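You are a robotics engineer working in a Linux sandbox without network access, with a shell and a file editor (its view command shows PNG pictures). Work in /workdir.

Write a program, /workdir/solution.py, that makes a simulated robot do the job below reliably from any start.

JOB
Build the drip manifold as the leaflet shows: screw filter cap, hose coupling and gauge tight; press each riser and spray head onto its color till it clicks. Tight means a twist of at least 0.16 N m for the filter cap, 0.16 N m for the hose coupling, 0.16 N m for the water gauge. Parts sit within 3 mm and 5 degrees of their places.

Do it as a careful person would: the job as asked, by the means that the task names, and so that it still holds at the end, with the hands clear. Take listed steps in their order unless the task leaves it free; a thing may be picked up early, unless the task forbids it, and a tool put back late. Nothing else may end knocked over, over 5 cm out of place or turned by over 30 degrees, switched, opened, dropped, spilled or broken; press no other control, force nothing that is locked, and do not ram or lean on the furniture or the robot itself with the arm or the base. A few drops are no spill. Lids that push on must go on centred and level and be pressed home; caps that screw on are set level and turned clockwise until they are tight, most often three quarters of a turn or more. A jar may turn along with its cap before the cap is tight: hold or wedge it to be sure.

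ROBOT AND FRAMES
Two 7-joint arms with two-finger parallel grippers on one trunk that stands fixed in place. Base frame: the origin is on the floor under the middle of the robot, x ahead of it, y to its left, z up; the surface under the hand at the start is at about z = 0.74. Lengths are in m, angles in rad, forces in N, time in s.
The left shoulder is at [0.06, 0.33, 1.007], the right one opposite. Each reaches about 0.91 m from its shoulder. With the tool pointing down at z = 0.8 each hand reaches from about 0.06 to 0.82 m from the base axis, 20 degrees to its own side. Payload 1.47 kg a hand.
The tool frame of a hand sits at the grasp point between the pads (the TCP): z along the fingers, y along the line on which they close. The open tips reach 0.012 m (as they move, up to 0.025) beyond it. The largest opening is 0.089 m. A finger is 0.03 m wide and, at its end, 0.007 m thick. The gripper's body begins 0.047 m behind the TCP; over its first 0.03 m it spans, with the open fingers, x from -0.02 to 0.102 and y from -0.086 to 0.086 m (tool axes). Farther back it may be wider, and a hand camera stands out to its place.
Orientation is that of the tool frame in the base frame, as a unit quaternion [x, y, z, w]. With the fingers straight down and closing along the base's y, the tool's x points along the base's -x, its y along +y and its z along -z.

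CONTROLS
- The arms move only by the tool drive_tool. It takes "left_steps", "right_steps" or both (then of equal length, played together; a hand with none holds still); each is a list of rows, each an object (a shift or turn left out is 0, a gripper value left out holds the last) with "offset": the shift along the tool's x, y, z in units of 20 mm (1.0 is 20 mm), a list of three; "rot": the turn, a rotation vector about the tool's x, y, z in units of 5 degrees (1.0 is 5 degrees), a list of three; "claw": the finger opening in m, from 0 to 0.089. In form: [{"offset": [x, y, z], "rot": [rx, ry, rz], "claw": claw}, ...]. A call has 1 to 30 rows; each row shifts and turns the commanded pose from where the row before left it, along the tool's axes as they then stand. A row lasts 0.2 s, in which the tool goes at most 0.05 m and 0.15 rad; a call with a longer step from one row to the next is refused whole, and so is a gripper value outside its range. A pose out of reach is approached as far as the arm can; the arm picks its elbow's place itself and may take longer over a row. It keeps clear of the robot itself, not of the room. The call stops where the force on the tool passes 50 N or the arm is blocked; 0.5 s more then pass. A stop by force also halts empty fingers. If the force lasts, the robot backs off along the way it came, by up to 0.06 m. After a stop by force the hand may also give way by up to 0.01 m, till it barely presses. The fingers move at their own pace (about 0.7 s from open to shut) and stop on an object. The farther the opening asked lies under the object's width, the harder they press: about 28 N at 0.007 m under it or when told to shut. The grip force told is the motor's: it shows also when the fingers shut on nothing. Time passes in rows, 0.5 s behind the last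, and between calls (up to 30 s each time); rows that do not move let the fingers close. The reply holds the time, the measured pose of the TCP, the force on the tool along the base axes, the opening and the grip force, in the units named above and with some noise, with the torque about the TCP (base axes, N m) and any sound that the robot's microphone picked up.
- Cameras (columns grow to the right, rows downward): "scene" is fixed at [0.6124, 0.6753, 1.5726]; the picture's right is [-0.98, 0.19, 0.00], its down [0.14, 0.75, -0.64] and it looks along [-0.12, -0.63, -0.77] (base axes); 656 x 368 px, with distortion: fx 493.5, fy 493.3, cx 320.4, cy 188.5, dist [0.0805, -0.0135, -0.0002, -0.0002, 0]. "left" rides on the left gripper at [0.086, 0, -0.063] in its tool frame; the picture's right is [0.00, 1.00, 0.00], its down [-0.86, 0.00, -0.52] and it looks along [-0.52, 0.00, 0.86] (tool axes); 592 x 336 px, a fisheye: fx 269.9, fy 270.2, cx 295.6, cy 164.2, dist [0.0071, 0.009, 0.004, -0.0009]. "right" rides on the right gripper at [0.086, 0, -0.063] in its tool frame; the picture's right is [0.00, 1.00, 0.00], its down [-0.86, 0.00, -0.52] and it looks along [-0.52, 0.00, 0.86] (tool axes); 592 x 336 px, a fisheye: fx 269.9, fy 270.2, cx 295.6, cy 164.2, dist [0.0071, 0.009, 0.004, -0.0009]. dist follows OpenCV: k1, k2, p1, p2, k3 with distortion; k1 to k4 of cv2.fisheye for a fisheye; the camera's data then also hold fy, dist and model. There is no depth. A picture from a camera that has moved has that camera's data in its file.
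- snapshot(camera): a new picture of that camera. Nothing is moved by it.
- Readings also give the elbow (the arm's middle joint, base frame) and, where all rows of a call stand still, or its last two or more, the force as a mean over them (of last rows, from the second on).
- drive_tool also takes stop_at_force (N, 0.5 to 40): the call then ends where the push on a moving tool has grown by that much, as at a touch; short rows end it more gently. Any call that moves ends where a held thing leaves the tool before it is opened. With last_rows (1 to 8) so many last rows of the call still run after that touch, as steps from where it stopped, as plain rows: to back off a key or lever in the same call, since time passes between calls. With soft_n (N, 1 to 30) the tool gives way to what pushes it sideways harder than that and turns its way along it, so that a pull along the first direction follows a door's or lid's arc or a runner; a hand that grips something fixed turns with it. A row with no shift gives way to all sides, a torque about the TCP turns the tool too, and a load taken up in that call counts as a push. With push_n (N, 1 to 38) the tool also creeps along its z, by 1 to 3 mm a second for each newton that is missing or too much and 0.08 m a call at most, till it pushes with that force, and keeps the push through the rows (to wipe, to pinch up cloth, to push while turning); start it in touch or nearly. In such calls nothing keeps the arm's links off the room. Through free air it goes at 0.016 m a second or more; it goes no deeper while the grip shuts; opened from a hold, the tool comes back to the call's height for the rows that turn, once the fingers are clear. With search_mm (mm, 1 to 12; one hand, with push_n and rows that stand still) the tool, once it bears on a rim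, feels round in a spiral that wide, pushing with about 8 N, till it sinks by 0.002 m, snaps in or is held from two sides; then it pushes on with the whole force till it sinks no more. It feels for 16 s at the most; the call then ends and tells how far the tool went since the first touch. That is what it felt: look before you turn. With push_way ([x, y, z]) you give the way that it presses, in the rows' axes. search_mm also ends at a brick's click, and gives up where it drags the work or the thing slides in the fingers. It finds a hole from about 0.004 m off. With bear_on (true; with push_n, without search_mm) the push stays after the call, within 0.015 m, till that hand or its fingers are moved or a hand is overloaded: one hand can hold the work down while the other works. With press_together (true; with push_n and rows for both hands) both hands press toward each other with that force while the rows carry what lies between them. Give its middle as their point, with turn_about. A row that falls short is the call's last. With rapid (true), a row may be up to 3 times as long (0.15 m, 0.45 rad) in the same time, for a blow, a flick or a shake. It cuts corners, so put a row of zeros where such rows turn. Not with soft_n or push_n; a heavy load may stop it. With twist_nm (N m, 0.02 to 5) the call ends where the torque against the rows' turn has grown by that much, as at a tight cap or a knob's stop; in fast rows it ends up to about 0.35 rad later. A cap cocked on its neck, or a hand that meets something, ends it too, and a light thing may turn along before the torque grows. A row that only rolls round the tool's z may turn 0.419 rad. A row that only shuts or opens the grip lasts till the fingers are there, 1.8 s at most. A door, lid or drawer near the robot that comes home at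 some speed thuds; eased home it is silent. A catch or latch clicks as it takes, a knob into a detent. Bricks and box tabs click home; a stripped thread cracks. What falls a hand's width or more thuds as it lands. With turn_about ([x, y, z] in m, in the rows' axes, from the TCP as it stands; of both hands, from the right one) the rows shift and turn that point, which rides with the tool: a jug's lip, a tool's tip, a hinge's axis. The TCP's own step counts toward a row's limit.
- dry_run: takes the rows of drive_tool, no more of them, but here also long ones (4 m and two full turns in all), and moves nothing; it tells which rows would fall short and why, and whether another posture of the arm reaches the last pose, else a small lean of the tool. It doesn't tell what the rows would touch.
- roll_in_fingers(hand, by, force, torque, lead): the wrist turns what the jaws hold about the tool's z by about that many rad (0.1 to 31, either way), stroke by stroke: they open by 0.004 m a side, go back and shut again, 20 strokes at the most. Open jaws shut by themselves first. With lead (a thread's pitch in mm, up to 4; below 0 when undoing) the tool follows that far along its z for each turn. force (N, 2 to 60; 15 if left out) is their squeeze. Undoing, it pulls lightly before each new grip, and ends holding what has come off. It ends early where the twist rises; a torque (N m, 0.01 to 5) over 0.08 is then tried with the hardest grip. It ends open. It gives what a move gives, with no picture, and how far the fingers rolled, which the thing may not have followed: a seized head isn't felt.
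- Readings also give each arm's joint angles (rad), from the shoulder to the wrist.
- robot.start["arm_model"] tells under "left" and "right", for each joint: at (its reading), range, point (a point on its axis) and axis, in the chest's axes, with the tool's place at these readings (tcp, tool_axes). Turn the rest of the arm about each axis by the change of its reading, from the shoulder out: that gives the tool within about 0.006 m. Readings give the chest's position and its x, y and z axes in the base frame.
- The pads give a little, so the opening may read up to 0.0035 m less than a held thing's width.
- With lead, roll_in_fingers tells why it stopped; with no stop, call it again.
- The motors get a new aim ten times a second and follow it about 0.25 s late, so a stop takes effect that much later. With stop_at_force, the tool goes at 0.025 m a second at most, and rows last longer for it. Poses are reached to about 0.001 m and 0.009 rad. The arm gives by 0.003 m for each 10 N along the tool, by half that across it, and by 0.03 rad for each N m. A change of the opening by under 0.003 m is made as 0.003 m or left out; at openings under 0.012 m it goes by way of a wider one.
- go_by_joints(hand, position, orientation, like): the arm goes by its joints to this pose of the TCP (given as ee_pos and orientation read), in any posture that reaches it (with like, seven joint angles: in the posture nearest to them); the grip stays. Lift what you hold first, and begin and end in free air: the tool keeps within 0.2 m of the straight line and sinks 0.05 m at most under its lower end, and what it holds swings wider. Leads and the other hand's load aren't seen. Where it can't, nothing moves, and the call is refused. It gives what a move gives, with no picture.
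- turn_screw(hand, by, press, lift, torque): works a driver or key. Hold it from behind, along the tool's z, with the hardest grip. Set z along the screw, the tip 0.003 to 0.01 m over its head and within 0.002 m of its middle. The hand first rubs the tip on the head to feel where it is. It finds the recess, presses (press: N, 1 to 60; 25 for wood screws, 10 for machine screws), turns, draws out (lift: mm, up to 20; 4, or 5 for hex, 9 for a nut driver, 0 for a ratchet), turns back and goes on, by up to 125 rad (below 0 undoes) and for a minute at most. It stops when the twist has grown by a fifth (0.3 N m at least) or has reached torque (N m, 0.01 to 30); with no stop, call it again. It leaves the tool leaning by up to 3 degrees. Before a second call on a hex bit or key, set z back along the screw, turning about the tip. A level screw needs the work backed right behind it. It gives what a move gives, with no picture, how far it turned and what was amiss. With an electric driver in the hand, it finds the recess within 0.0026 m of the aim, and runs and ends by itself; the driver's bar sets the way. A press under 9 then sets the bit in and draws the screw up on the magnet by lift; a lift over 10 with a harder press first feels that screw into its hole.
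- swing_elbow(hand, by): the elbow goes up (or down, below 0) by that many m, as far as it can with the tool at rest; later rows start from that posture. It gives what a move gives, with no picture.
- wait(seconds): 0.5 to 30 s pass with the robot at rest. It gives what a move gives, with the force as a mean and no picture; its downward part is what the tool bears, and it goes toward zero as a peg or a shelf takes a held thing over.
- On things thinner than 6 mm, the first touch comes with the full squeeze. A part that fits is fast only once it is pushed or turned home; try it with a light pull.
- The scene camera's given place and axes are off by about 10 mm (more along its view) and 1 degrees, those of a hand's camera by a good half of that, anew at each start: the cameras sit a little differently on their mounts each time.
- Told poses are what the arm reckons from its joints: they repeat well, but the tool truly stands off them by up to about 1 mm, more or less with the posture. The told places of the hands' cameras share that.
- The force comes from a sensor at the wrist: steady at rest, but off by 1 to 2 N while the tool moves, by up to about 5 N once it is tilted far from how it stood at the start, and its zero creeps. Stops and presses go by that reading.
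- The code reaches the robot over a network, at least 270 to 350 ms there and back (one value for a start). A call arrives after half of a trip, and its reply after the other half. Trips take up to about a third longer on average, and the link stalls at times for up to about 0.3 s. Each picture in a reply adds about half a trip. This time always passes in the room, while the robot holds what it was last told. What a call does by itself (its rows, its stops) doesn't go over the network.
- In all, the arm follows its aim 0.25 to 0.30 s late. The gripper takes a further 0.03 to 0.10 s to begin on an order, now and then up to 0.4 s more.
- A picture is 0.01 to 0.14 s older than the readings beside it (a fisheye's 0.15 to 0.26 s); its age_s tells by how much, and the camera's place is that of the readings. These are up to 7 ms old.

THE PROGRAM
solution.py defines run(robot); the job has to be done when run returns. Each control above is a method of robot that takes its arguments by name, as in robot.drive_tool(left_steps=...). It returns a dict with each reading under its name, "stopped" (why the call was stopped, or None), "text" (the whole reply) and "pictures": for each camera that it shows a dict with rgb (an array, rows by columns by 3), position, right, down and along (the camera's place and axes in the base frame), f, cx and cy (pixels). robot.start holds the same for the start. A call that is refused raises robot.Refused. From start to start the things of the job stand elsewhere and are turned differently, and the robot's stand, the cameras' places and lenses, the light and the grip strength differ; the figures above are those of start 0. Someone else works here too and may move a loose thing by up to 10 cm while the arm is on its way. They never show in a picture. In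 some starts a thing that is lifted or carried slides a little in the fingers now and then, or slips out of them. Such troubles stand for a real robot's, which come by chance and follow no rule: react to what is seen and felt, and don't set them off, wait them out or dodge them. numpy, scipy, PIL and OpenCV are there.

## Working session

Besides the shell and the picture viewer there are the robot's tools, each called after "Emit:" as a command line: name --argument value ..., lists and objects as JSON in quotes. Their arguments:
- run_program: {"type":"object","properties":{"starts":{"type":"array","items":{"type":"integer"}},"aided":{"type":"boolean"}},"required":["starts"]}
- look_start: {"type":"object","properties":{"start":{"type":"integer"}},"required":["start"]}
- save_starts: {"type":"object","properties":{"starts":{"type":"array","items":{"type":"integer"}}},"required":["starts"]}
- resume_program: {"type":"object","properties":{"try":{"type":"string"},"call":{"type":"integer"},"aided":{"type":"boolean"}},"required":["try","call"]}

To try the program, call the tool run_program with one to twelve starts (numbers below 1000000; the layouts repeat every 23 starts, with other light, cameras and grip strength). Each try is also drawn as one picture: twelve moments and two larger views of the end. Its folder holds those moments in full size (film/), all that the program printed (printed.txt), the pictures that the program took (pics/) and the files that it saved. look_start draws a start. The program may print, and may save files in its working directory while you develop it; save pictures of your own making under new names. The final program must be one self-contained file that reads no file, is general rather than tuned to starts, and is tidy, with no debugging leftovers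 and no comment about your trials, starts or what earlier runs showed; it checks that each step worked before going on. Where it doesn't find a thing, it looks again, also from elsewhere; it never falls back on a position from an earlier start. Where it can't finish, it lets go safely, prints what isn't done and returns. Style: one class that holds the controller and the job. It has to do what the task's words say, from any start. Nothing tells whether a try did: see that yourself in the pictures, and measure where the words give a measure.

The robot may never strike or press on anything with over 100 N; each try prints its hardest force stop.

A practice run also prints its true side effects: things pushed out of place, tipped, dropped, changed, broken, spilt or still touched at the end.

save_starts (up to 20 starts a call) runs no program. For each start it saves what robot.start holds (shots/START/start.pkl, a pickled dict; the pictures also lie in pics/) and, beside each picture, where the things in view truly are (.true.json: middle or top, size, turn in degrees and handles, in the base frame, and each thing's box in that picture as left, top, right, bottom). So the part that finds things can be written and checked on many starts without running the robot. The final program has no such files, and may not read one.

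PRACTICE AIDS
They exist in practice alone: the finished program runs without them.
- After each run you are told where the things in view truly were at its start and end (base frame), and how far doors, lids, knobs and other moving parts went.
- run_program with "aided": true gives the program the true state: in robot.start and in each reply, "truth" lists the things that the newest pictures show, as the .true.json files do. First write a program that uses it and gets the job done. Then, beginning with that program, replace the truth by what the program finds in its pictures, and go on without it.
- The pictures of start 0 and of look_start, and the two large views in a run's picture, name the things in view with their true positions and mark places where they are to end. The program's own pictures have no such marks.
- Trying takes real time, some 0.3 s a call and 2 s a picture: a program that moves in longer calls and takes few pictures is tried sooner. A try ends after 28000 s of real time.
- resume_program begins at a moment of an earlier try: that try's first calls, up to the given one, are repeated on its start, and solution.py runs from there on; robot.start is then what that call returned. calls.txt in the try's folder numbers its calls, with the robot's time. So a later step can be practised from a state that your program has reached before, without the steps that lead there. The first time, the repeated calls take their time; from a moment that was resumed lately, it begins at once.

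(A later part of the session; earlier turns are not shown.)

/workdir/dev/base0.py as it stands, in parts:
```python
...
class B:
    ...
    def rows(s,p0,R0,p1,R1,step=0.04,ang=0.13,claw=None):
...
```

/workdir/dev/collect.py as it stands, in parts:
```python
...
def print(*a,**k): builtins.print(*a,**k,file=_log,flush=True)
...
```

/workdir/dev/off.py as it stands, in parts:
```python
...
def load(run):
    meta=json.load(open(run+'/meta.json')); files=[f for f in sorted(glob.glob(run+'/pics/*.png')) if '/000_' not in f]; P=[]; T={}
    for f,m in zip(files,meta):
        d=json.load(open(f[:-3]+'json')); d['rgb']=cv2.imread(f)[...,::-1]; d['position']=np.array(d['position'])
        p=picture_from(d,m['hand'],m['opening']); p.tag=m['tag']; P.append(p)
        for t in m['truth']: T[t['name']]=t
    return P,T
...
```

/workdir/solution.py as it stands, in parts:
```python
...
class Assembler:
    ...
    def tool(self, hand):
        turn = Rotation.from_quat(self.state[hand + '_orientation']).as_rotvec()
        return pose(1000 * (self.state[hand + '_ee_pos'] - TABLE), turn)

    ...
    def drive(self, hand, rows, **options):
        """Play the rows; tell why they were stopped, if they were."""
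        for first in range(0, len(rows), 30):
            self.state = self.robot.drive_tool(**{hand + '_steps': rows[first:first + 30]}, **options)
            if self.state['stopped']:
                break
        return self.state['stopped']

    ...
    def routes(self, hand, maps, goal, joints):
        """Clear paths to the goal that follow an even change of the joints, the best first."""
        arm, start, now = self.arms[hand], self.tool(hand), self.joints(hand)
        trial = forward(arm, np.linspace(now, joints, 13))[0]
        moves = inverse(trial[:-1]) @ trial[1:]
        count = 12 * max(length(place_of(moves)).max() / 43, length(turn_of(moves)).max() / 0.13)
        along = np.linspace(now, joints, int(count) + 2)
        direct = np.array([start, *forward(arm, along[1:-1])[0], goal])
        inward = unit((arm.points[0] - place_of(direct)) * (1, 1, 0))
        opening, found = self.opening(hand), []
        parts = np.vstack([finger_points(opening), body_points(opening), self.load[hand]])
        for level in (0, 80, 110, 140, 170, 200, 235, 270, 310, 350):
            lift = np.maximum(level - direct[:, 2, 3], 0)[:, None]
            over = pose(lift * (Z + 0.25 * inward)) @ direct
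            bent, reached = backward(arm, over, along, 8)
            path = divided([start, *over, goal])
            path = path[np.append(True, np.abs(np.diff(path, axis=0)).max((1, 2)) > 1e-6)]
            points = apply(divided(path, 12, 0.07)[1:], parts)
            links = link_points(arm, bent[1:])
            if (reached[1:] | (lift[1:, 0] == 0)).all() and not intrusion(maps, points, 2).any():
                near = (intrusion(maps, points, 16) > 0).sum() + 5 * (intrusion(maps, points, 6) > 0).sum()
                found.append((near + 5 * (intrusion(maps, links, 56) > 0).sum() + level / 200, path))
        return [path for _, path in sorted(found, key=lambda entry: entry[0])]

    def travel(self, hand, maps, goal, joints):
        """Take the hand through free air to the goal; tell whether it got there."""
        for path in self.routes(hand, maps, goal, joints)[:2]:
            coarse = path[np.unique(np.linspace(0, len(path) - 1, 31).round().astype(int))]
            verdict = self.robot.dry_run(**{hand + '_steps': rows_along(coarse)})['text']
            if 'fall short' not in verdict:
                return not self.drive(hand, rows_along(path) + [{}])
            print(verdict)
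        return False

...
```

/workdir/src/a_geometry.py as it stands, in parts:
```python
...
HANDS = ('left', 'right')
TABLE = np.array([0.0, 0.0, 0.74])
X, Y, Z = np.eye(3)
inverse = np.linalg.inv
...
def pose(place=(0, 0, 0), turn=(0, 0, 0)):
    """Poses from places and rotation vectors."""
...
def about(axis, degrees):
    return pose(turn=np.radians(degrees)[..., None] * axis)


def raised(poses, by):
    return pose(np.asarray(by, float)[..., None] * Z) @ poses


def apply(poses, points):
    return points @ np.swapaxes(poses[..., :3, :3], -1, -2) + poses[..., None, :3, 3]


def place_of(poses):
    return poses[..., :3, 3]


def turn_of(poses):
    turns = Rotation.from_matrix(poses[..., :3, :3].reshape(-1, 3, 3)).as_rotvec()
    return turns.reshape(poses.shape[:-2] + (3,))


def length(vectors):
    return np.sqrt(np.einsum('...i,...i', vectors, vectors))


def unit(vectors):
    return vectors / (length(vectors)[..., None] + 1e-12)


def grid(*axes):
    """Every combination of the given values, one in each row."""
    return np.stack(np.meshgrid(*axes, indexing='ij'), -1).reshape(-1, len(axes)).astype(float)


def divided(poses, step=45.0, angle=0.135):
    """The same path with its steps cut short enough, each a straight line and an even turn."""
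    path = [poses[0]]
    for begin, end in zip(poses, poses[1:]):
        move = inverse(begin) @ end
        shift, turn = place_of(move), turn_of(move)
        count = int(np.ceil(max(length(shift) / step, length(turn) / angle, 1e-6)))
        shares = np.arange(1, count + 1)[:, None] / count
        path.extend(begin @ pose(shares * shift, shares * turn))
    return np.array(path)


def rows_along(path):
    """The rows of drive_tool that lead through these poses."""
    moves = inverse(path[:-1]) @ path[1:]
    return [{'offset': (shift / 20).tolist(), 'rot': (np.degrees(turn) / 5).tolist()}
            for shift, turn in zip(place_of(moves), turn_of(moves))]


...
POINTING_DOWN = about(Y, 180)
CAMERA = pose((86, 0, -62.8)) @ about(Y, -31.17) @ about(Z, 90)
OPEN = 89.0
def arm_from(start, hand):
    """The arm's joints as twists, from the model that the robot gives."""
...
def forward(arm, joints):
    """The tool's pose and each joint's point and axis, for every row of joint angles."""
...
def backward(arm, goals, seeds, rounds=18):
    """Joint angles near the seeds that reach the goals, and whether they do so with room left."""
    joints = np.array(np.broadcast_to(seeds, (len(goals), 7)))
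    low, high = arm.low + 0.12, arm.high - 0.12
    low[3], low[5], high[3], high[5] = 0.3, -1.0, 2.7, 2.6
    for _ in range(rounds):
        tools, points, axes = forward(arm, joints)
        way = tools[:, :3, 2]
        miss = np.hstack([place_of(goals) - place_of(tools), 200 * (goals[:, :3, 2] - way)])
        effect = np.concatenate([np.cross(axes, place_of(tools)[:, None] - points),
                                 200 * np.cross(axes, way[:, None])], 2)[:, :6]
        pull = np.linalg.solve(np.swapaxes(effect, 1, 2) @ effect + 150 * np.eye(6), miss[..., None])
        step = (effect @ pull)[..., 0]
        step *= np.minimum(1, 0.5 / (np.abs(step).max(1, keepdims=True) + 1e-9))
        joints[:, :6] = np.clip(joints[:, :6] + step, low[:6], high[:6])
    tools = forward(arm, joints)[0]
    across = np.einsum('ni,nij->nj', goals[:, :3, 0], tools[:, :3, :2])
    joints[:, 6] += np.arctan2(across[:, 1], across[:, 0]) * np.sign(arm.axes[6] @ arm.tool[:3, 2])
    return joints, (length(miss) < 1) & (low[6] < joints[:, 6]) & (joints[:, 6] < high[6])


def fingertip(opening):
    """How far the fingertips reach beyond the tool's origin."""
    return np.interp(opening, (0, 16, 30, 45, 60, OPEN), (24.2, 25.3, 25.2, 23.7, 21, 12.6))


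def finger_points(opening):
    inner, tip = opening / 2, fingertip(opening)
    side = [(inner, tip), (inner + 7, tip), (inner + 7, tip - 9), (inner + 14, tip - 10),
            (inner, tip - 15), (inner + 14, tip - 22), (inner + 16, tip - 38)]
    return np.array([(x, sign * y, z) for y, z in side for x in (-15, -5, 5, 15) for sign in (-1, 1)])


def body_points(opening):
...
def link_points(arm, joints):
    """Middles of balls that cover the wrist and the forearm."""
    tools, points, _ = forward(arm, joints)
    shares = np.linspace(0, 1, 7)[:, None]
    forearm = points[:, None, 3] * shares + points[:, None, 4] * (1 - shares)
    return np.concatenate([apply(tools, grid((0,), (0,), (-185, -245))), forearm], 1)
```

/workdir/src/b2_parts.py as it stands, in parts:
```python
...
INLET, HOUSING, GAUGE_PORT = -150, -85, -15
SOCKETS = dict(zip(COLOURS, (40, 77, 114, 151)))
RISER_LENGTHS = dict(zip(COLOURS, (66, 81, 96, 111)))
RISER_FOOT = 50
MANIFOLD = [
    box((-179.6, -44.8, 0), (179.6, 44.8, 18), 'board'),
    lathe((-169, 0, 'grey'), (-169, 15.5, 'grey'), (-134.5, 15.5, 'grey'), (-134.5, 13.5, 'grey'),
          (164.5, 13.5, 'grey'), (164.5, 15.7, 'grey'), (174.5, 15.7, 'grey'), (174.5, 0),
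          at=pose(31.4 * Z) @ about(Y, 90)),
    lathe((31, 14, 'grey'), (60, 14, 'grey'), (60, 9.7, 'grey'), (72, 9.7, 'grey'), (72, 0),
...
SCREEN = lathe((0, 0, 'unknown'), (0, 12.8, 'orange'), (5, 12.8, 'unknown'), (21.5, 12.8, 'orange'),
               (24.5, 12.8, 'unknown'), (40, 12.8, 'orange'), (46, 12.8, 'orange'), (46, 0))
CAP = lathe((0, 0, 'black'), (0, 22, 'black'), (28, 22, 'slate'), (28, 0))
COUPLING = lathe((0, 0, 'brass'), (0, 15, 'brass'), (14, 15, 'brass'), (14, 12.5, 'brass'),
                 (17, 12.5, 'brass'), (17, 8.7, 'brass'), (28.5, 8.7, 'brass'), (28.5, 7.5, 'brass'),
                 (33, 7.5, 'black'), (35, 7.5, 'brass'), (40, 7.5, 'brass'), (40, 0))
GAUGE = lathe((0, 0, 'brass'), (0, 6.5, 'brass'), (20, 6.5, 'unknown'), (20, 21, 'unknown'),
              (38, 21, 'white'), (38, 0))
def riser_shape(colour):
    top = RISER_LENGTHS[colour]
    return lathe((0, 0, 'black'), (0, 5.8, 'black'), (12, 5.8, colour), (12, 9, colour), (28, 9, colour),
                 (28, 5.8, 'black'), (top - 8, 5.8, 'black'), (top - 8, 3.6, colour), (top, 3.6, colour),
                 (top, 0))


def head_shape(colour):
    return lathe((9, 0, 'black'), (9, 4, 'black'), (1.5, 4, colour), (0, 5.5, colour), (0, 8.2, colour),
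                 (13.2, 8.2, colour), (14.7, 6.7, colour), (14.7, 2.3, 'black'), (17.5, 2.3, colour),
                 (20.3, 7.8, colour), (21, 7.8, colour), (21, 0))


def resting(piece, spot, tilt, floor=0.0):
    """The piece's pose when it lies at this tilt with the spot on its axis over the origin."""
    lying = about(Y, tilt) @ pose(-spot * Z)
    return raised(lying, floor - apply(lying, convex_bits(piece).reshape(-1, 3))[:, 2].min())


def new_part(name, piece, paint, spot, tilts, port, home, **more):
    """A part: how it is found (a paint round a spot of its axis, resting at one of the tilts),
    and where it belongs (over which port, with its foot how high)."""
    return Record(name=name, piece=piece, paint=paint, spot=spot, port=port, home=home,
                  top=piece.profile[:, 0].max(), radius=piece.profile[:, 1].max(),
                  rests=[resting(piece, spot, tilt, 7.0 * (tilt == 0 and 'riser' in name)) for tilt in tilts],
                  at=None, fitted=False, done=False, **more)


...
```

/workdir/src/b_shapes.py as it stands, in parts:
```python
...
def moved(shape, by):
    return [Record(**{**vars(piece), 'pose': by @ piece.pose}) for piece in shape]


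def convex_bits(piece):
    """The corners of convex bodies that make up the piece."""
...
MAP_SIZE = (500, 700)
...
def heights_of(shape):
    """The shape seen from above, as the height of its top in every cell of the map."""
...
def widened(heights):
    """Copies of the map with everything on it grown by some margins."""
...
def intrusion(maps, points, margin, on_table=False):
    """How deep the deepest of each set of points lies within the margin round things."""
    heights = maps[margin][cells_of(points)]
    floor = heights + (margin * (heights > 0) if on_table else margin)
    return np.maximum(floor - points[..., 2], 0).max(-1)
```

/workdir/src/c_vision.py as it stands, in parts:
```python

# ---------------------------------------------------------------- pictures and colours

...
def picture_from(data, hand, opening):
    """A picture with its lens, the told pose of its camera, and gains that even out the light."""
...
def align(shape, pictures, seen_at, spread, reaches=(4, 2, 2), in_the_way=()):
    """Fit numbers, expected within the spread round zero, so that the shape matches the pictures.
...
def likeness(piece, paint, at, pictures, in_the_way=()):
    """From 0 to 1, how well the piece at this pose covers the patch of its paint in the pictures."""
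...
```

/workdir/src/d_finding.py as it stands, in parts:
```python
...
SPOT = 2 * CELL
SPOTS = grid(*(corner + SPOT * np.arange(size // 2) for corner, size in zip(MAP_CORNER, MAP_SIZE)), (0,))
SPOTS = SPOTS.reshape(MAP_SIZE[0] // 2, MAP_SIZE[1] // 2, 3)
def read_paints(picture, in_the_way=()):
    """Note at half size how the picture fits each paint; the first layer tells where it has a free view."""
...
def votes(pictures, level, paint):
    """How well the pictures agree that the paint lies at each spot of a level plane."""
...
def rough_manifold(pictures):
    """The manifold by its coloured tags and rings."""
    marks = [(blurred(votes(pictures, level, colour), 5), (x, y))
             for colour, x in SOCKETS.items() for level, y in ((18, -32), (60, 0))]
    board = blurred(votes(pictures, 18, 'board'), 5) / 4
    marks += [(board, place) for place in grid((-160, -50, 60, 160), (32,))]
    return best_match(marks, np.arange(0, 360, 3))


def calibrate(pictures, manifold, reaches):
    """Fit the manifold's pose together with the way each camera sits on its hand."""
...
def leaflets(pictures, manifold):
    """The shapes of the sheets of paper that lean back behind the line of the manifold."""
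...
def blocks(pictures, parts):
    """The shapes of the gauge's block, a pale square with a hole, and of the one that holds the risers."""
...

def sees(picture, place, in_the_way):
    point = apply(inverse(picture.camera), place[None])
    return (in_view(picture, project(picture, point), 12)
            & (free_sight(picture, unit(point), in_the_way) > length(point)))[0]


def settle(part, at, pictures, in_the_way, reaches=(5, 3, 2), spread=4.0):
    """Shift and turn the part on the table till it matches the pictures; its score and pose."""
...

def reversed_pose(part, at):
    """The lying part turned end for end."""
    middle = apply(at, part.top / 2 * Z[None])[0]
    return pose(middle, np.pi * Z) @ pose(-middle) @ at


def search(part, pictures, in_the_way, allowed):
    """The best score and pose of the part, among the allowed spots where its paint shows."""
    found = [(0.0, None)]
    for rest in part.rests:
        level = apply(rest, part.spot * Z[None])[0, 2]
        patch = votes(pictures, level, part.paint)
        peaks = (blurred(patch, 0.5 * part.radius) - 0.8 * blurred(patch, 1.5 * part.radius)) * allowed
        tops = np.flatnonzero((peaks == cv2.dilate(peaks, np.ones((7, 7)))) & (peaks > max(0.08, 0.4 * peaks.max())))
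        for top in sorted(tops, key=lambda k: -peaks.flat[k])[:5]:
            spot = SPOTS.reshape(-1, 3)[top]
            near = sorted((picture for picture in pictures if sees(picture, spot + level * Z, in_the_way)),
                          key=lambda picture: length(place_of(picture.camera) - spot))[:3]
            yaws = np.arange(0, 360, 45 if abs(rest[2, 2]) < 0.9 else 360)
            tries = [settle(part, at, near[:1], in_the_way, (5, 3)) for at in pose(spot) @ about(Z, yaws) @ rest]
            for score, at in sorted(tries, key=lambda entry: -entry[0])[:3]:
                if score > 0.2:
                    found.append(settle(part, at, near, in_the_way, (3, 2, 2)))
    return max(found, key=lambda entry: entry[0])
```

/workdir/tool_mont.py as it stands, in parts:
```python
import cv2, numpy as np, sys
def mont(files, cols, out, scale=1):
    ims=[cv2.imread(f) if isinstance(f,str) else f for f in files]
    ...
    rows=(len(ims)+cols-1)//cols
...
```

```bash
cd /workdir
cat dev/exp0.py | cut -c1-260; tail -n 25 runs/013_start13/log.txt | cut -c1-330; head -c 1500 runs/013_start13/calls.txt
```

```text
class X(B):
    def __init__(s,robot):
        B.__init__(s,robot); s.aim={h:s.pose(h) for h in ('left','right')}
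        m=s.truth.get('drip manifold')
    def W(s,x,y,z):
        m=s.truth['drip manifold']; M=rotv([0,0,np.radians(m['yaw'])]); return np.array([*m['centre'][:2],0.74])+M@np.array([x,y,z])/1000
    def say(s,h,tag,r):
        p,R=s.pose(h); q,Q=s.aim[h]
        extra=[l for l in r['text'].split('\n') if not l.startswith(('left','right','chest','time'))]
        print(tag,h,'t',r['time'],np.round((p-[0,0,.74])*1000,1),'e',np.round((p-q)*1000,1),np.round(np.degrees(logr(R@Q.T)),1),'F',r[h+'_wrist_force'],'T',r[h+'_torque'],'w',r[h+'_width'],r[h+'_grasp_force'],'j7',r[h+'_joint angles'][6],extra or '')
    def go(s,h,p,R=None,step=0.04,ang=0.13,claw=None,tag='go',**kw):
        p0,R0=s.aim[h]; R=R0 if R is None else R; p=np.array(p,float)
        rows=s.rows(p0,R0,p,R,step,ang,claw); s.aim[h]=(p,R)
        for i in range(0,len(rows),30):
            r=s.note(s.r.drive_tool(**{h+'_steps':rows[i:i+30]},**kw))
            if r['stopped']: break
        s.say(h,tag,r)
        if r['stopped'] or 'push_n' in kw: s.aim[h]=s.pose(h)
        return r
    def by(s,h,d,**kw): return s.go(h,s.aim[h][0]+np.array(d)/1000,**kw)
    def claw(s,h,w):
        r=s.note(s.r.drive_tool(**{h+'_steps':[{'claw':w}]})); s.say(h,'claw',r); return r
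    def call(s,h,name,**kw):
        try: r=s.note(getattr(s.r,name)(**kw))
        except s.r.Refused as e: print('REFUSED',e); return
        s.say(h,name,r); s.aim[h]=s.pose(h); return r
    def push(s,h,n=3,**kw): return s.call(h,'drive_tool',**{h+'_steps':[{}]*n},**kw)
    def tell(s,*names):
        r=s.r.snapshot(camera='scene'); s.note({**s.last,'truth':r['truth']})
        for n in names: t=s.truth[n]; print('  TRUTH',n,t['centre'],t['yaw'],t['tilt'],t['foot_top_z'],{k:v for k,v in t.items() if k not in('name','centre','size','yaw','tilt','foot_top_z','box')})
def tilted(o,a,n,phi,sc,D,reach=25.):
    phi=np.radians(phi); a=unit(a); n=unit(n-a*(a@n))
    z=-a*np.cos(phi)+n*np.sin(phi); x=-a*np.sin(phi)-n*np.cos(phi)
    corner=o+(a*sc+n*D)/1000
    return corner+(15*x-reach*z)/1000, frame(z,x)
def axis(az,tilt):
    az,tilt=np.radians([az,tilt]); return np.array([np.cos(az)*np.sin(tilt),np.sin(az)*np.sin(tilt),np.cos(tilt)])
def solve(b,arm,h,p,R):
    rng=np.random.default_rng(0); q0=np.array(b.last[h+'_joint angles'])
    seeds=np.tile([0.5,0.2,0,1.6,0,1.2,0],(40,1))+rng.normal(size=(40,7))*[.4,.3,.3,.3,1.,.5,2]; seeds[0]=q0
    q,e=arm.ik(p,R,seeds); ok=e<1e-4
    c=np.abs(q-q0).max(1)+((q[:,:6]-[0.5,0.2,0,1.6,0,1.2])**2*[1,.3,1,.2,.3,.3]).sum(1)+3*np.maximum(0,np.abs(q[:,6])-2.6)+100*~ok
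    return q[c.argmin()]
  TRUTH green spray head [0.605, -0.114, 0.894] -169.0 1 [0.883, 0.905] {}
  TRUTH drip manifold [0.605, 0.0, 0.78] -90.0 0 [0.74, 0.82] {}
drive_tool right t 136.9 [ 585.  -117.5  157.2] e [-0.5  0.  -1.8] [ 0.3 -1.4 -0. ] F [-0.3, -0.1, 14.6] T [0.06, -0.33, -0.01] w 0.0168 27.6 j7 -0.401 
  TRUTH green spray head [0.604, -0.114, 0.893] -169.0 2 [0.882, 0.904] {}
  TRUTH drip manifold [0.605, 0.0, 0.78] -90.0 0 [0.74, 0.82] {}
drive_tool right t 139.7 [ 585.  -117.5  144.6] e [  0.    0.  -12.6] [ 0.4 -1.1 -0. ] F [0.0, -0.5, 22.2] T [0.08, -0.43, 0.0] w 0.0168 28.0 j7 -0.394 ['heard: snap']
  TRUTH green spray head [0.605, -0.114, 0.888] -170.0 1 [0.877, 0.899] {}
  TRUTH drip manifold [0.605, 0.0, 0.78] -90.0 0 [0.74, 0.82] {}
claw right t 142.9 [ 585.  -117.6  144.4] e [ 0.  -0.1 -0.2] [-0.  -0.  -0.2] F [-0.1, -0.4, -0.1] T [0.01, -0.02, 0.05] w 0.03 0.0 j7 -0.393 
gj right [ 0.545 -0.118  0.944] err [-0.4  0.1 -0.3] [0.01 0.   0.16] t 144.4 [0.033, 0.632, 0.62, 2.536, 0.374, -1.517, -0.349] [-0.    0.65  0.66  2.53  0.37 -1.52 -0.38] None
   dq 0.23 dt 1.5
  TRUTH green spray head [0.605, -0.114, 0.888] -170.0 0 [0.877, 0.899] {}
gj right [ 0.605 -0.114  0.98 ] err [-0.1  0.1 -0.2] [ 0.03  0.11 -0.02] t 149.9 [0.421, 0.393, -0.056, 1.489, 0.024, 1.26, -2.255] [ 0.44  0.39 -0.08  1.49  0.03  1.26 -2.26] None
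   dq 2.78 dt 5.5
claw right t 151.4 [ 604.7 -113.9  240.2] e [-0.3  0.1  0.2] [ 0.   0.1 -0. ] F [-0.4, 0.1, -0.3] T [-0.02, -0.06, 0.0] w 0.0 23.1 j7 -2.255 
go right t 152.8 [ 604.9 -113.7  195. ] e [-0.1  0.3  0. ] [ 0.   0.1 -0. ] F [-0.5, -0.3, -0.6] T [0.04, -0.07, 0.0] w 0.0 22.7 j7 -2.253 
drive_tool right t 155.7 [ 605.3 -113.3  182.6] e [  0.3   0.7 -12.4] [-0.3 -0.2 -0. ] F [-0.8, 0.0, 10.0] T [-0.04, 0.0, 0.0] w 0.0 22.3 j7 -2.246 
  TRUTH green spray head [0.605, -0.113, 0.888] -170.0 0 [0.877, 0.899] {}
drive_tool right t 159.1 [ 605.  -114.   182.1] e [-0.3 -0.7 -0.5] [ 0.7 -0.3  0. ] F [-1.0, 0.1, 34.6] T [0.04, -0.01, -0.01] w 0.0 21.6 j7 -2.258 
  TRUTH green spray head [0.605, -0.114, 0.888] -170.0 0 [0.877, 0.898] {}
gj right [ 0.605 -0.114  0.962] err [-0.4 -0.2 -0.7] [0.14 0.08 0.  ] t 161.7 [0.398, 0.389, -0.028, 1.55, 0.017, 1.192, -2.251] [ 0.41  0.39 -0.04  1.55  0.02  1.19 -2.25] None
   dq 0.1 dt 2.6
go right t 163.7 [ 604.6 -114.   242. ] e [-0.4  0.  -0.1] [0.1 0.1 0. ] F [0.0, 0.0, -0.7] T [0.0, -0.01, 0.0] w 0.0 22.3 j7 -2.251 
  TRUTH green spray head [0.605, -0.114, 0.888] -170.0 0 [0.877, 0.898] {}
  TRUTH drip manifold [0.605, 0.0, 0.78] -90.0 0 [0.74, 0.82] {}
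1 2.7 s drive_tool
2 4.4 s go_by_joints
3 6.0 s drive_tool
4 8.0 s drive_tool
5 9.3 s drive_tool
6 11.2 s drive_tool
7 13.4 s go_by_joints
8 14.9 s drive_tool
9 17.4 s drive_tool
10 19.9 s drive_tool
11 21.9 s drive_tool
12 23.2 s go_by_joints
13 23.6 s snapshot
14 25.2 s go_by_joints
15 26.3 s drive_tool
16 28.6 s drive_tool
17 30.2 s drive_tool
18 32.2 s drive_tool
19 33.9 s go_by_joints
20 35.6 s drive_tool
21 38.0 s drive_tool
22 40.6 s drive_tool
23 42.8 s drive_tool
24 44.1 s go_by_joints
25 44.5 s snapshot
26 45.0 s snapshot
27 48.8 s go_by_joints
28 49.9 s drive_tool
29 52.0 s drive_tool
30 52.4 s snapshot
31 55.2 s drive_tool
32 56.3 s drive_tool
33 57.8 s drive_tool
34 58.2 s snapshot
35 60.9 s drive_tool
36 61.3 s snapshot
37 62.0 s snapshot
38 67.4 s go_by_joints
39 68.7 s drive_tool
40 69.0 s snapshot
41 70.3 s drive_tool
42 70.7 s snapshot
43 71.4 s snapshot
44 73.9 s drive_tool
45 74.5 s snapshot
46 76.8 s drive_tool
47 77.1 s snapshot
48 77.7 s snapshot
49 79.6 s drive_tool
50 81.0 s go_by_joints
51 81.4 s snapshot
52 82.0 s snapshot
53 87.6 s go_by_joints
54 89.2 s drive_tool
55 90.5 s drive_tool
56 93.5 s drive_tool
57 93.9 s snapshot
58 97.0 s drive_tool
59 97.4 s snapshot
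60 99.7 s go_by_joints
61 101.5 s drive_tool
62 102.0 s snapshot
63 102.6 s snapshot
64 106.9 s go_by_joints
65 108.4 s drive_tool
66 110.3 s drive_tool
67 110.7 s snapshot
68 113.5 s drive_tool
69 114.6 s drive_tool
70 116.2 s drive_tool
71 116.5 s snapshot
72 119.1 s drive_tool
73 119.5
```

```bash
cd /workdir && ./py - <<'E'
s=open('src/b2_parts.py').read()
s=s[:s.index("def new_part(")]+'''def new_part(name, piece, paint, spot, tilts, floor=0.0, pitch=0.0, **figures):
    """A part of the kit.

    It is found by a paint round a spot of its axis, resting at one of the tilts (upright on this
    floor). It is gripped over a span of its axis where it has a width, no lower than lowest. It goes
    onto a port: its foot meets the rim, is set down to its seat, and ends at home.
    """
    return Record(name=name, piece=piece, paint=paint, spot=spot, pitch=pitch,
                  top=piece.profile[:, 0].max(), radius=piece.profile[:, 1].max(),
                  rests=[resting(piece, spot, tilt, 0 if tilt else floor) for tilt in tilts],
                  state='loose', at=None, **figures)


def kit():
    """The parts, in the leaflet's order."""
    parts = [
        new_part('filter screen', SCREEN, 'orange', 45, (0, 90), span=(36, 46), width=25.6, lowest=36.5,
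                 port=HOUSING, rim=80, seat=46, home=46),
        new_part('filter cap', CAP, 'slate', 27, (0,), span=(8, 28), width=44, lowest=6,
                 port=HOUSING, rim=80, seat=78, home=70, pitch=2),
        new_part('hose coupling', COUPLING, 'brass', 12, (104, 0), span=(0, 14), width=30, lowest=-7,
                 port=INLET, rim=73, seat=71, home=62, pitch=2),
        new_part('water gauge', GAUGE, 'white', 38, (0,), span=(21, 38), width=42, lowest=20,
                 port=GAUGE_PORT, rim=64, seat=60, home=54, pitch=1.5),
    ]
    for colour, top in RISER_LENGTHS.items():
        parts.append(new_part(colour + ' riser', riser_shape(colour), colour, 20,
                              (0, 90 + np.degrees(3.1 / (top - 36))), floor=7,
                              span=(top - 36, top - 8), width=11.6, lowest=30,
                              port=SOCKETS[colour], rim=61.5, seat=RISER_FOOT + 2, home=RISER_FOOT))
    for colour, top in RISER_LENGTHS.items():
        rim = RISER_FOOT + top
        parts.append(new_part(colour + ' spray head', head_shape(colour), colour, 10, (90, 0, 180),
                              span=(0, 13), width=16.4, lowest=-30,
                              port=SOCKETS[colour], rim=rim, seat=rim - 3.5, home=rim - 9))
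    return parts


def hold_of(part, slant, along, depth):
    """The part's pose in the tool's axes when the point that far along it lies this deep in the fingers."""
    inside = pose((fingertip(part.width) - np.asarray(depth))[..., None] * Z)
    return inside @ about(Y, 180 - slant) @ pose(-np.asarray(along)[..., None] * Z)


def holds_for(part, rest):
    """The best hold at each slant for the part where it rests like this, and the cost of each."""
    tip, (low, high) = fingertip(part.width), part.span
    lying = abs(rest[2, 2]) < 0.9
    choices = grid(np.arange(low - 10, high + 10, 1.0), np.arange(0, 16, 0.5))
    holds, costs = [], []
    for slant in np.arange(-95, 96, 10) if lying else np.arange(-45, 46, 15):
        trial = hold_of(part, slant, *choices.T)
        line = apply(trial, np.linspace(low, high, 14)[:, None] * Z)
        inside = np.clip(np.minimum(15 - np.abs(line[..., 0]), tip - line[..., 2]) / 5, 0, 1)
        middle = (line * inside[..., None]).sum(1) / (inside.sum(1)[:, None] + 1e-9)
        cost = (4 * (1 - inside.mean(1)) + 0.05 * np.abs(middle[:, 0]) + 0.01 * np.abs(tip - middle[:, 2] - 12)
                + (0 if lying else abs(slant) / 15))
        pads = apply(inverse(trial), grid((-15, 15), (0,), (tip, tip - 30)))
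        floors = [apply(rest @ about(Z, spin), pads)[..., 2].min(1) for spin in (0, 180)]
        cost[(pads[..., 2].min(1) < part.lowest) | (np.maximum(*floors) < 1.3) | (line[:, -1, 2] < -20)] = np.inf
        if cost.min() < 2.5 or not lying:
            holds.append(trial[cost.argmin()])
            costs.append(cost.min())
    return np.array(holds), np.array(costs)
'''
open('src/b2_parts.py','w').write(s)
E
cat > t.py <<'E'
exec(open('dev/off.py').read())
for part in kit()[:6]+kit()[8:9]:
    for rest in part.rests:
        H,C=holds_for(part,rest); print(part.name,round(np.degrees(np.arccos(np.clip(rest[2,2],-1,1)))),' '.join('%d:%.1f(%.0f,%.0f)'%(round(np.degrees(np.arctan2(h[0,2],-h[2,2]))),c,*(apply(h,np.mean(part.span)*Z[None])[0,::2]-(0,fingertip(part.width)))) for h,c in zip(H,C)))
E
./py t.py
```

```text
filter screen 0 -45:6.2(10,-1) -30:5.3(7,-0) -15:3.6(4,-1) 0:1.5(0,-4) 15:3.6(-4,-1) 30:5.3(-7,-0) 45:6.2(-10,-1)
filter screen 90 -85:2.0(11,-5) -75:2.2(12,-4) 75:2.2(-12,-4) 85:2.0(-11,-5)
filter cap 0 -45:3.8(6,-8) -30:3.1(5,-8) -15:1.8(1,-9) 0:0.3(0,-12) 15:1.8(-1,-9) 30:3.1(-4,-8) 45:3.8(-6,-8)
hose coupling 104 -95:0.2(3,-12) -85:0.1(2,-10) -75:0.2(3,-7) -65:0.9(2,-5) -55:1.5(1,-4) -45:1.6(0,-4) -35:1.3(-1,-5) -25:0.7(-2,-8) -15:0.2(-0,-10) 15:0.2(0,-10) 25:0.7(2,-8) 35:1.3(1,-5) 45:1.6(0,-4) 55:1.5(-1,-4) 65:0.9(-2,-5) 75:0.2(-3,-7) 85:0.1(-2,-10) 95:0.2(-3,-12)
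hose coupling 0 -45:5.1(11,-4) -30:4.5(8,-2) -15:3.2(1,-2) 0:1.2(0,-6) 15:3.2(-1,-2) 30:4.5(-7,-2) 45:5.1(-11,-4)
water gauge 0 -45:4.2(8,-6) -30:3.5(6,-6) -15:2.2(1,-6) 0:0.6(0,-9) 15:2.2(-1,-6) 30:3.5(-6,-6) 45:4.2(-8,-6)
red riser 0 -45:3.8(5,-10) -30:3.0(4,-9) -15:1.9(1,-11) 0:0.5(0,-14) 15:1.9(-1,-11) 30:3.0(-4,-9) 45:3.8(-5,-10)
red riser 96 -95:1.1(4,-5) -85:2.1(2,-3) 85:2.1(-2,-3) 95:1.1(-4,-5)
yellow riser 0 -45:3.0(0,-15) -30:2.1(-1,-17) -15:1.1(-1,-18) 0:0.1(0,-19) 15:1.1(1,-18) 30:2.1(1,-17) 45:3.0(0,-15)
yellow riser 94 -95:0.9(0,-5) -85:1.9(-4,-4) 85:1.9(4,-4) 95:0.9(0,-5)
red spray head 90 -95:0.1(0,-6) -85:0.1(-0,-6) -75:1.1(-5,-4) -65:2.0(-8,-4) 65:2.0(8,-4) 75:1.1(5,-4) 85:0.1(0,-6) 95:0.1(-0,-6)
red spray head 0 -45:5.3(11,-3) -30:4.7(8,-2) -15:3.3(1,-2) 0:1.3(0,-5) 15:3.3(-1,-2) 30:4.7(-8,-2) 45:5.3(-11,-3)
red spray head 180 -45:3.4(-6,-21) -30:2.3(-4,-21) -15:1.2(-1,-20) 0:0.1(0,-17) 15:1.2(1,-20) 30:2.3(4,-21) 45:3.4(6,-21)
```

```bash
cd /workdir && ./py - <<'E'
s=open('src/b2_parts.py').read()
s=s.replace("""    for slant in np.arange(-95, 96, 10) if lying else np.arange(-45, 46, 15):""","""    for slant in np.outer((-1, 1), np.arange(40, 101, 5)).flat if lying else np.arange(-30, 31, 10):""")
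open('src/b2_parts.py','w').write(s)
s=open('src/a_geometry.py').read()
s=s.replace("low[3], low[5], high[3], high[5] = 0.3, -1.0, 2.7, 2.6","low[3], low[5], high[3], high[5] = 0.3, 0.2, 2.7, 2.6")
s=s.replace('''def divided(''','''def gap(one, other):
    """The distance between two poses, and the angle between them in degrees."""
    move = inverse(one) @ other
    return length(place_of(move)), np.degrees(length(turn_of(move)))


def stood_on(at, place):
    """The pose moved to the place and set upright by the shortest turn."""
    axis = at[:3, 2]
    return pose(place, unit(np.cross(axis, Z)) * np.arccos(min(axis[2], 1))) @ pose(-place_of(at)) @ at


def divided(''')
open('src/a_geometry.py','w').write(s)
s=open('src/d_finding.py').read()
s+='''

def refit_manifold(shape, at, pictures, in_the_way):
    """The score and pose of the manifold, with what is on it, near where it was."""
    def placed(numbers):
        return at @ pose(numbers[..., :3], numbers[..., 3:] * Z)

    numbers, score = align(shape, pictures, lambda n, picture: inverse(picture.camera) @ placed(n),
                           (4, 4, 0.03, 0.03), (8, 4, 2, 2), in_the_way)
    return score, placed(numbers)


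def refit_hold(part, hold, picture, reaches=(8, 4, 2, 2)):
    """The score and hold of the part as the picture shows it between the fingers."""
    middle = apply(hold, np.mean(part.span) * Z[None])[0]

    def held(numbers):
        return pose(middle + numbers[..., :3], numbers[..., 3:] * Y) @ pose(-middle) @ hold

    numbers, score = align([part.piece], [picture], lambda n, _: inverse(picture.camera) @ picture.tool @ held(n),
                           (2, 0.5, 2, 0.05), reaches)
    hold = held(numbers)
    return np.sqrt(score * likeness(part.piece, part.paint, picture.tool @ hold, [picture])), hold
'''
open('src/d_finding.py','w').write(s)
E
cat > src/e_motion.py <<'E'


# ---------------------------------------------------------------- the controller and the job

FOUND = 0.45
TIGHT = 0.23
LOOKOUTS = {'left': ((-320, 60), (-100, -130), (-330, -40)), 'right': ((320, 60), (100, -130), (330, -40))}


class Assembler:
    """Drives the two arms and builds the manifold. A step that fails raises RuntimeError."""

    def __init__(self, robot):
        self.robot = robot
        self.state = robot.start
        self.arms = {hand: arm_from(robot.start, hand) for hand in HANDS}
        self.mounts = {hand: np.eye(4) for hand in HANDS}
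        self.parts = kit()
        self.manifold = None
        self.fixtures = []
        self.clutter = np.full(MAP_SIZE, 125, np.int16)
        self.table = None
        self.held = None
        self.clicked = False

    # ------------------------------------------------------------ readings and calls

    def tool(self, hand):
        turn = Rotation.from_quat(self.state[hand + '_orientation']).as_rotvec()
        return pose(1000 * (self.state[hand + '_ee_pos'] - TABLE), turn)

    def joints(self, hand):
        """The joint angles; of the two sets that bend the shoulder alike, the one with less twist."""
        joints = np.array(self.state[hand + '_joint angles'])
        if abs(joints[2]) > np.pi / 2 and abs(joints[0]) > np.pi / 2:
            joints[:3] = joints[:3] * (1, -1, 1) - np.pi * np.sign(joints[:3]) * (1, 0, 1)
        return joints

    def opening(self, hand):
        return 1000 * self.state[hand + '_width']

    def twist(self, hand):
        return self.state[hand + '_torque'][2]

    def drive(self, hand, rows, **options):
        """Play the rows; tell why they were stopped, if they were."""
        for first in range(0, len(rows), 30):
            self.state = self.robot.drive_tool(**{hand + '_steps': rows[first:first + 30]}, **options)
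            self.clicked |= any(line.startswith('heard') and ('snap' in line or 'click' in line)
                                for line in self.state['text'].splitlines())
            if self.state['stopped']:
                break
        if self.held and self.opening(self.held.hand) < 0.6 * self.held.part.width:
            part, self.held = self.held.part, None
            part.state, part.at = 'lost', self.tool(hand)
            raise RuntimeError(f'the {part.name} slipped from the fingers')
        return self.state['stopped']

    def move(self, hand, goal, start=None, step=45.0, **options):
        """Go straight to the goal and come to rest."""
        start = self.tool(hand) if start is None else start
        return self.drive(hand, rows_along(divided([start, goal], step)) + [{}], **options)

    def lift(self, hand, by):
        self.move(hand, raised(self.tool(hand), by), step=20)

    def grip(self, hand, opening):
        self.drive(hand, [{'claw': min(opening, OPEN) / 1000}])

    def push_down(self, hand, force, bias):
        """Press straight down while giving way to the sides."""
        way = -self.tool(hand)[2, :3]
        self.drive(hand, [{}] * 6, push_n=float(np.clip(force + bias, 1, 38)), push_way=way.tolist(), soft_n=1)

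    def snapshot(self, hand):
        picture = picture_from(self.robot.snapshot(camera=hand)['pictures'][hand], hand, self.opening(hand))
        picture.camera = picture.told @ self.mounts[hand]
        return picture

    # ------------------------------------------------------------ what stands where

    def assembly(self):
        """The shape of the manifold with the parts that are fast on it, in its own axes."""
        return MANIFOLD + [moved([part.piece], pose((part.port, 0, part.home)))[0]
                           for part in self.parts if part.state == 'done']

    def loose_things(self, but=None):
        return self.fixtures + [moved([part.piece], part.at)[0] for part in self.parts
                                if part is not but and part.state in ('loose', 'set')]

    def things(self, but=None):
        return moved(self.assembly(), self.manifold) + self.loose_things(but)

    def relief(self, but=None, clutter=True):
        return widened(np.maximum(heights_of(self.things(but)), self.clutter * clutter))

    def over_port(self, part, height):
        return self.manifold @ pose((part.port, 0, height))

    # ------------------------------------------------------------ getting about

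    def crowding(self, maps, tools, opening):
        """A cost for how near the hand comes to things at each pose; inf where it would touch."""
        return (nearness(maps, apply(tools, finger_points(opening)), 2, 6, True)
                + nearness(maps, apply(tools, body_points(opening)), 6, 16))

    def postures(self, hand, maps, tools, headroom=0.0):
        """For each tool pose the best joint angles that also reach that much higher, and their cost."""
        arm, now = self.arms[hand], self.joints(hand)
        aim = place_of(tools) - arm.points[0]
        seeds = np.tile([[0, 0.3, 0, 1.7, 0, 1.2, 0], [0, 0.3, 0, 2.0, 1.9, 1.2, 0],
                         [0, 0.3, 0, 2.0, -1.9, 1.2, 0], [*now[:6], 0]], (len(tools), 1, 1))
        seeds[:, :3, 0] = np.arctan2(aim[:, 1], aim[:, 0])[:, None] * arm.axes[0, 2]
        goals = np.repeat(tools, 4, 0)
        joints, reached = backward(arm, goals, seeds.reshape(-1, 7))
        cost = nearness(maps, link_points(arm, joints), 56, 80)
        if headroom:
            joints, higher = backward(arm, raised(goals, headroom), joints, 8)
            reached &= higher
        strain = np.maximum(np.abs(joints - (0, 0.3, 0, 1.65, 0, 1.3, 0)) - (1.5, 0.7, 0.7, 0.85, 2.4, 0.8, 2.5), 0)
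        cost += 3 * strain.sum(1) + 0.15 * np.abs(joints - now).max(1) + np.where(reached, 0, np.inf)
        best = cost.reshape(-1, 4).argmin(1) + 4 * np.arange(len(tools))
        return joints[best], cost[best]

    def choices(self, hand, maps, tools, opening, headroom):
        """The joints above, and the cost of, every tool pose of an array."""
        flat = tools.reshape(-1, 4, 4)
        joints, cost = np.zeros((len(flat), 7)), np.where(flat[:, 2, 2] < 0.2, 0, np.inf)
        cost[cost == 0] = self.crowding(maps, flat[cost == 0], opening)
        clear = np.isfinite(cost)
        if clear.any():
            joints[clear], posture = self.postures(hand, maps, flat[clear], headroom)
            cost[clear] += posture
        return joints.reshape(*tools.shape[:-2], 7), cost.reshape(tools.shape[:-2])

    def grasps(self, hand, maps, part, places, holds, headroom):
        """The best way round for the hand, for the part at each of the places in each of the holds."""
        spins = about(Z, np.arange(0, 360, 15 if abs(places[0, 2, 2]) > 0.9 else 180))
        tools = places[:, None, None] @ spins @ inverse(holds)[:, None]
        joints, cost = self.choices(hand, maps, tools, part.width + 11, headroom)
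        best = (*np.indices(cost.shape[:2]), cost.argmin(2))
        return Record(tools=tools[best], joints=joints[best], cost=cost[best])

    def routes(self, hand, maps, goal, joints):
        """Clear paths to the goal that follow an even change of the joints, the best first."""
        arm, start, now = self.arms[hand], self.tool(hand), self.joints(hand)
        trial = forward(arm, np.linspace(now, joints, 13))[0]
        shifts, turns = gap(trial[:-1], trial[1:])
        along = np.linspace(now, joints, int(12 * max(shifts.max() / 43, turns.max() / 7.5)) + 2)
        direct = np.array([start, *forward(arm, along[1:-1])[0], goal])
        inward = unit((arm.points[0] - place_of(direct)) * (1, 1, 0))
        solid = [finger_points(self.opening(hand)), body_points(self.opening(hand))]
        if self.held and self.held.hand == hand:
            solid.append(apply(self.held.hold, convex_bits(self.held.part.piece)[:, ::2].reshape(-1, 3)))
        found = []
        for level in (0, 80, 110, 140, 170, 200, 235, 270, 310, 350):
            rise = np.maximum(level - direct[:, 2, 3], 0)[:, None]
            inner = np.linspace(0, 1, len(direct))[:, None]
            over = pose(rise * (Z + 0.25 * inward * np.minimum(10 * inner * (1 - inner), 1))) @ direct
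            bent, reached = backward(arm, over, along, 8)
            path = divided([start, *over, goal])
            path = path[np.append(True, np.abs(np.diff(path, axis=0)).max((1, 2)) > 1e-6)]
            points = apply(divided(path, 12, 0.07)[1:], np.vstack(solid))
            if (reached | (rise[:, 0] == 0))[1:].all() and not intrusion(maps, points, 2).any():
                near = ((intrusion(maps, points, 16) > 0) + 5 * (intrusion(maps, points, 6) > 0)
                        + 1 * (points[..., 2].min(1) < 55)).sum()
                found.append((near + 5 * (intrusion(maps, link_points(arm, bent), 56) > 0).sum() + level / 200, path))
        return [path for _, path in sorted(found, key=lambda entry: entry[0])]

    def travel(self, hand, maps, goal, joints):
        """Take the hand through free air to the goal."""
        if np.abs(joints - self.joints(hand)).max() < 1.5 and np.less(gap(self.tool(hand), goal), (12, 12)).all():
            return self.move(hand, goal)
        for path in self.routes(hand, maps, goal, joints)[:3]:
            coarse = path[np.unique(np.linspace(0, len(path) - 1, 31).round().astype(int))]
            if 'fall short' not in self.robot.dry_run(**{hand + '_steps': rows_along(coarse)})['text']:
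                stopped = self.drive(hand, rows_along(path) + [{}])
                if stopped or np.greater(gap(self.tool(hand), goal), (10, 5)).any():
                    raise RuntimeError(f'the {hand} hand did not arrive: {stopped}')
                return
        raise RuntimeError(f'the {hand} hand has no clear way')

    def park(self, hand):
        shoulder = self.arms[hand].points[0]
        goal = pose((shoulder[0] + 230, 1.45 * shoulder[1], 330))
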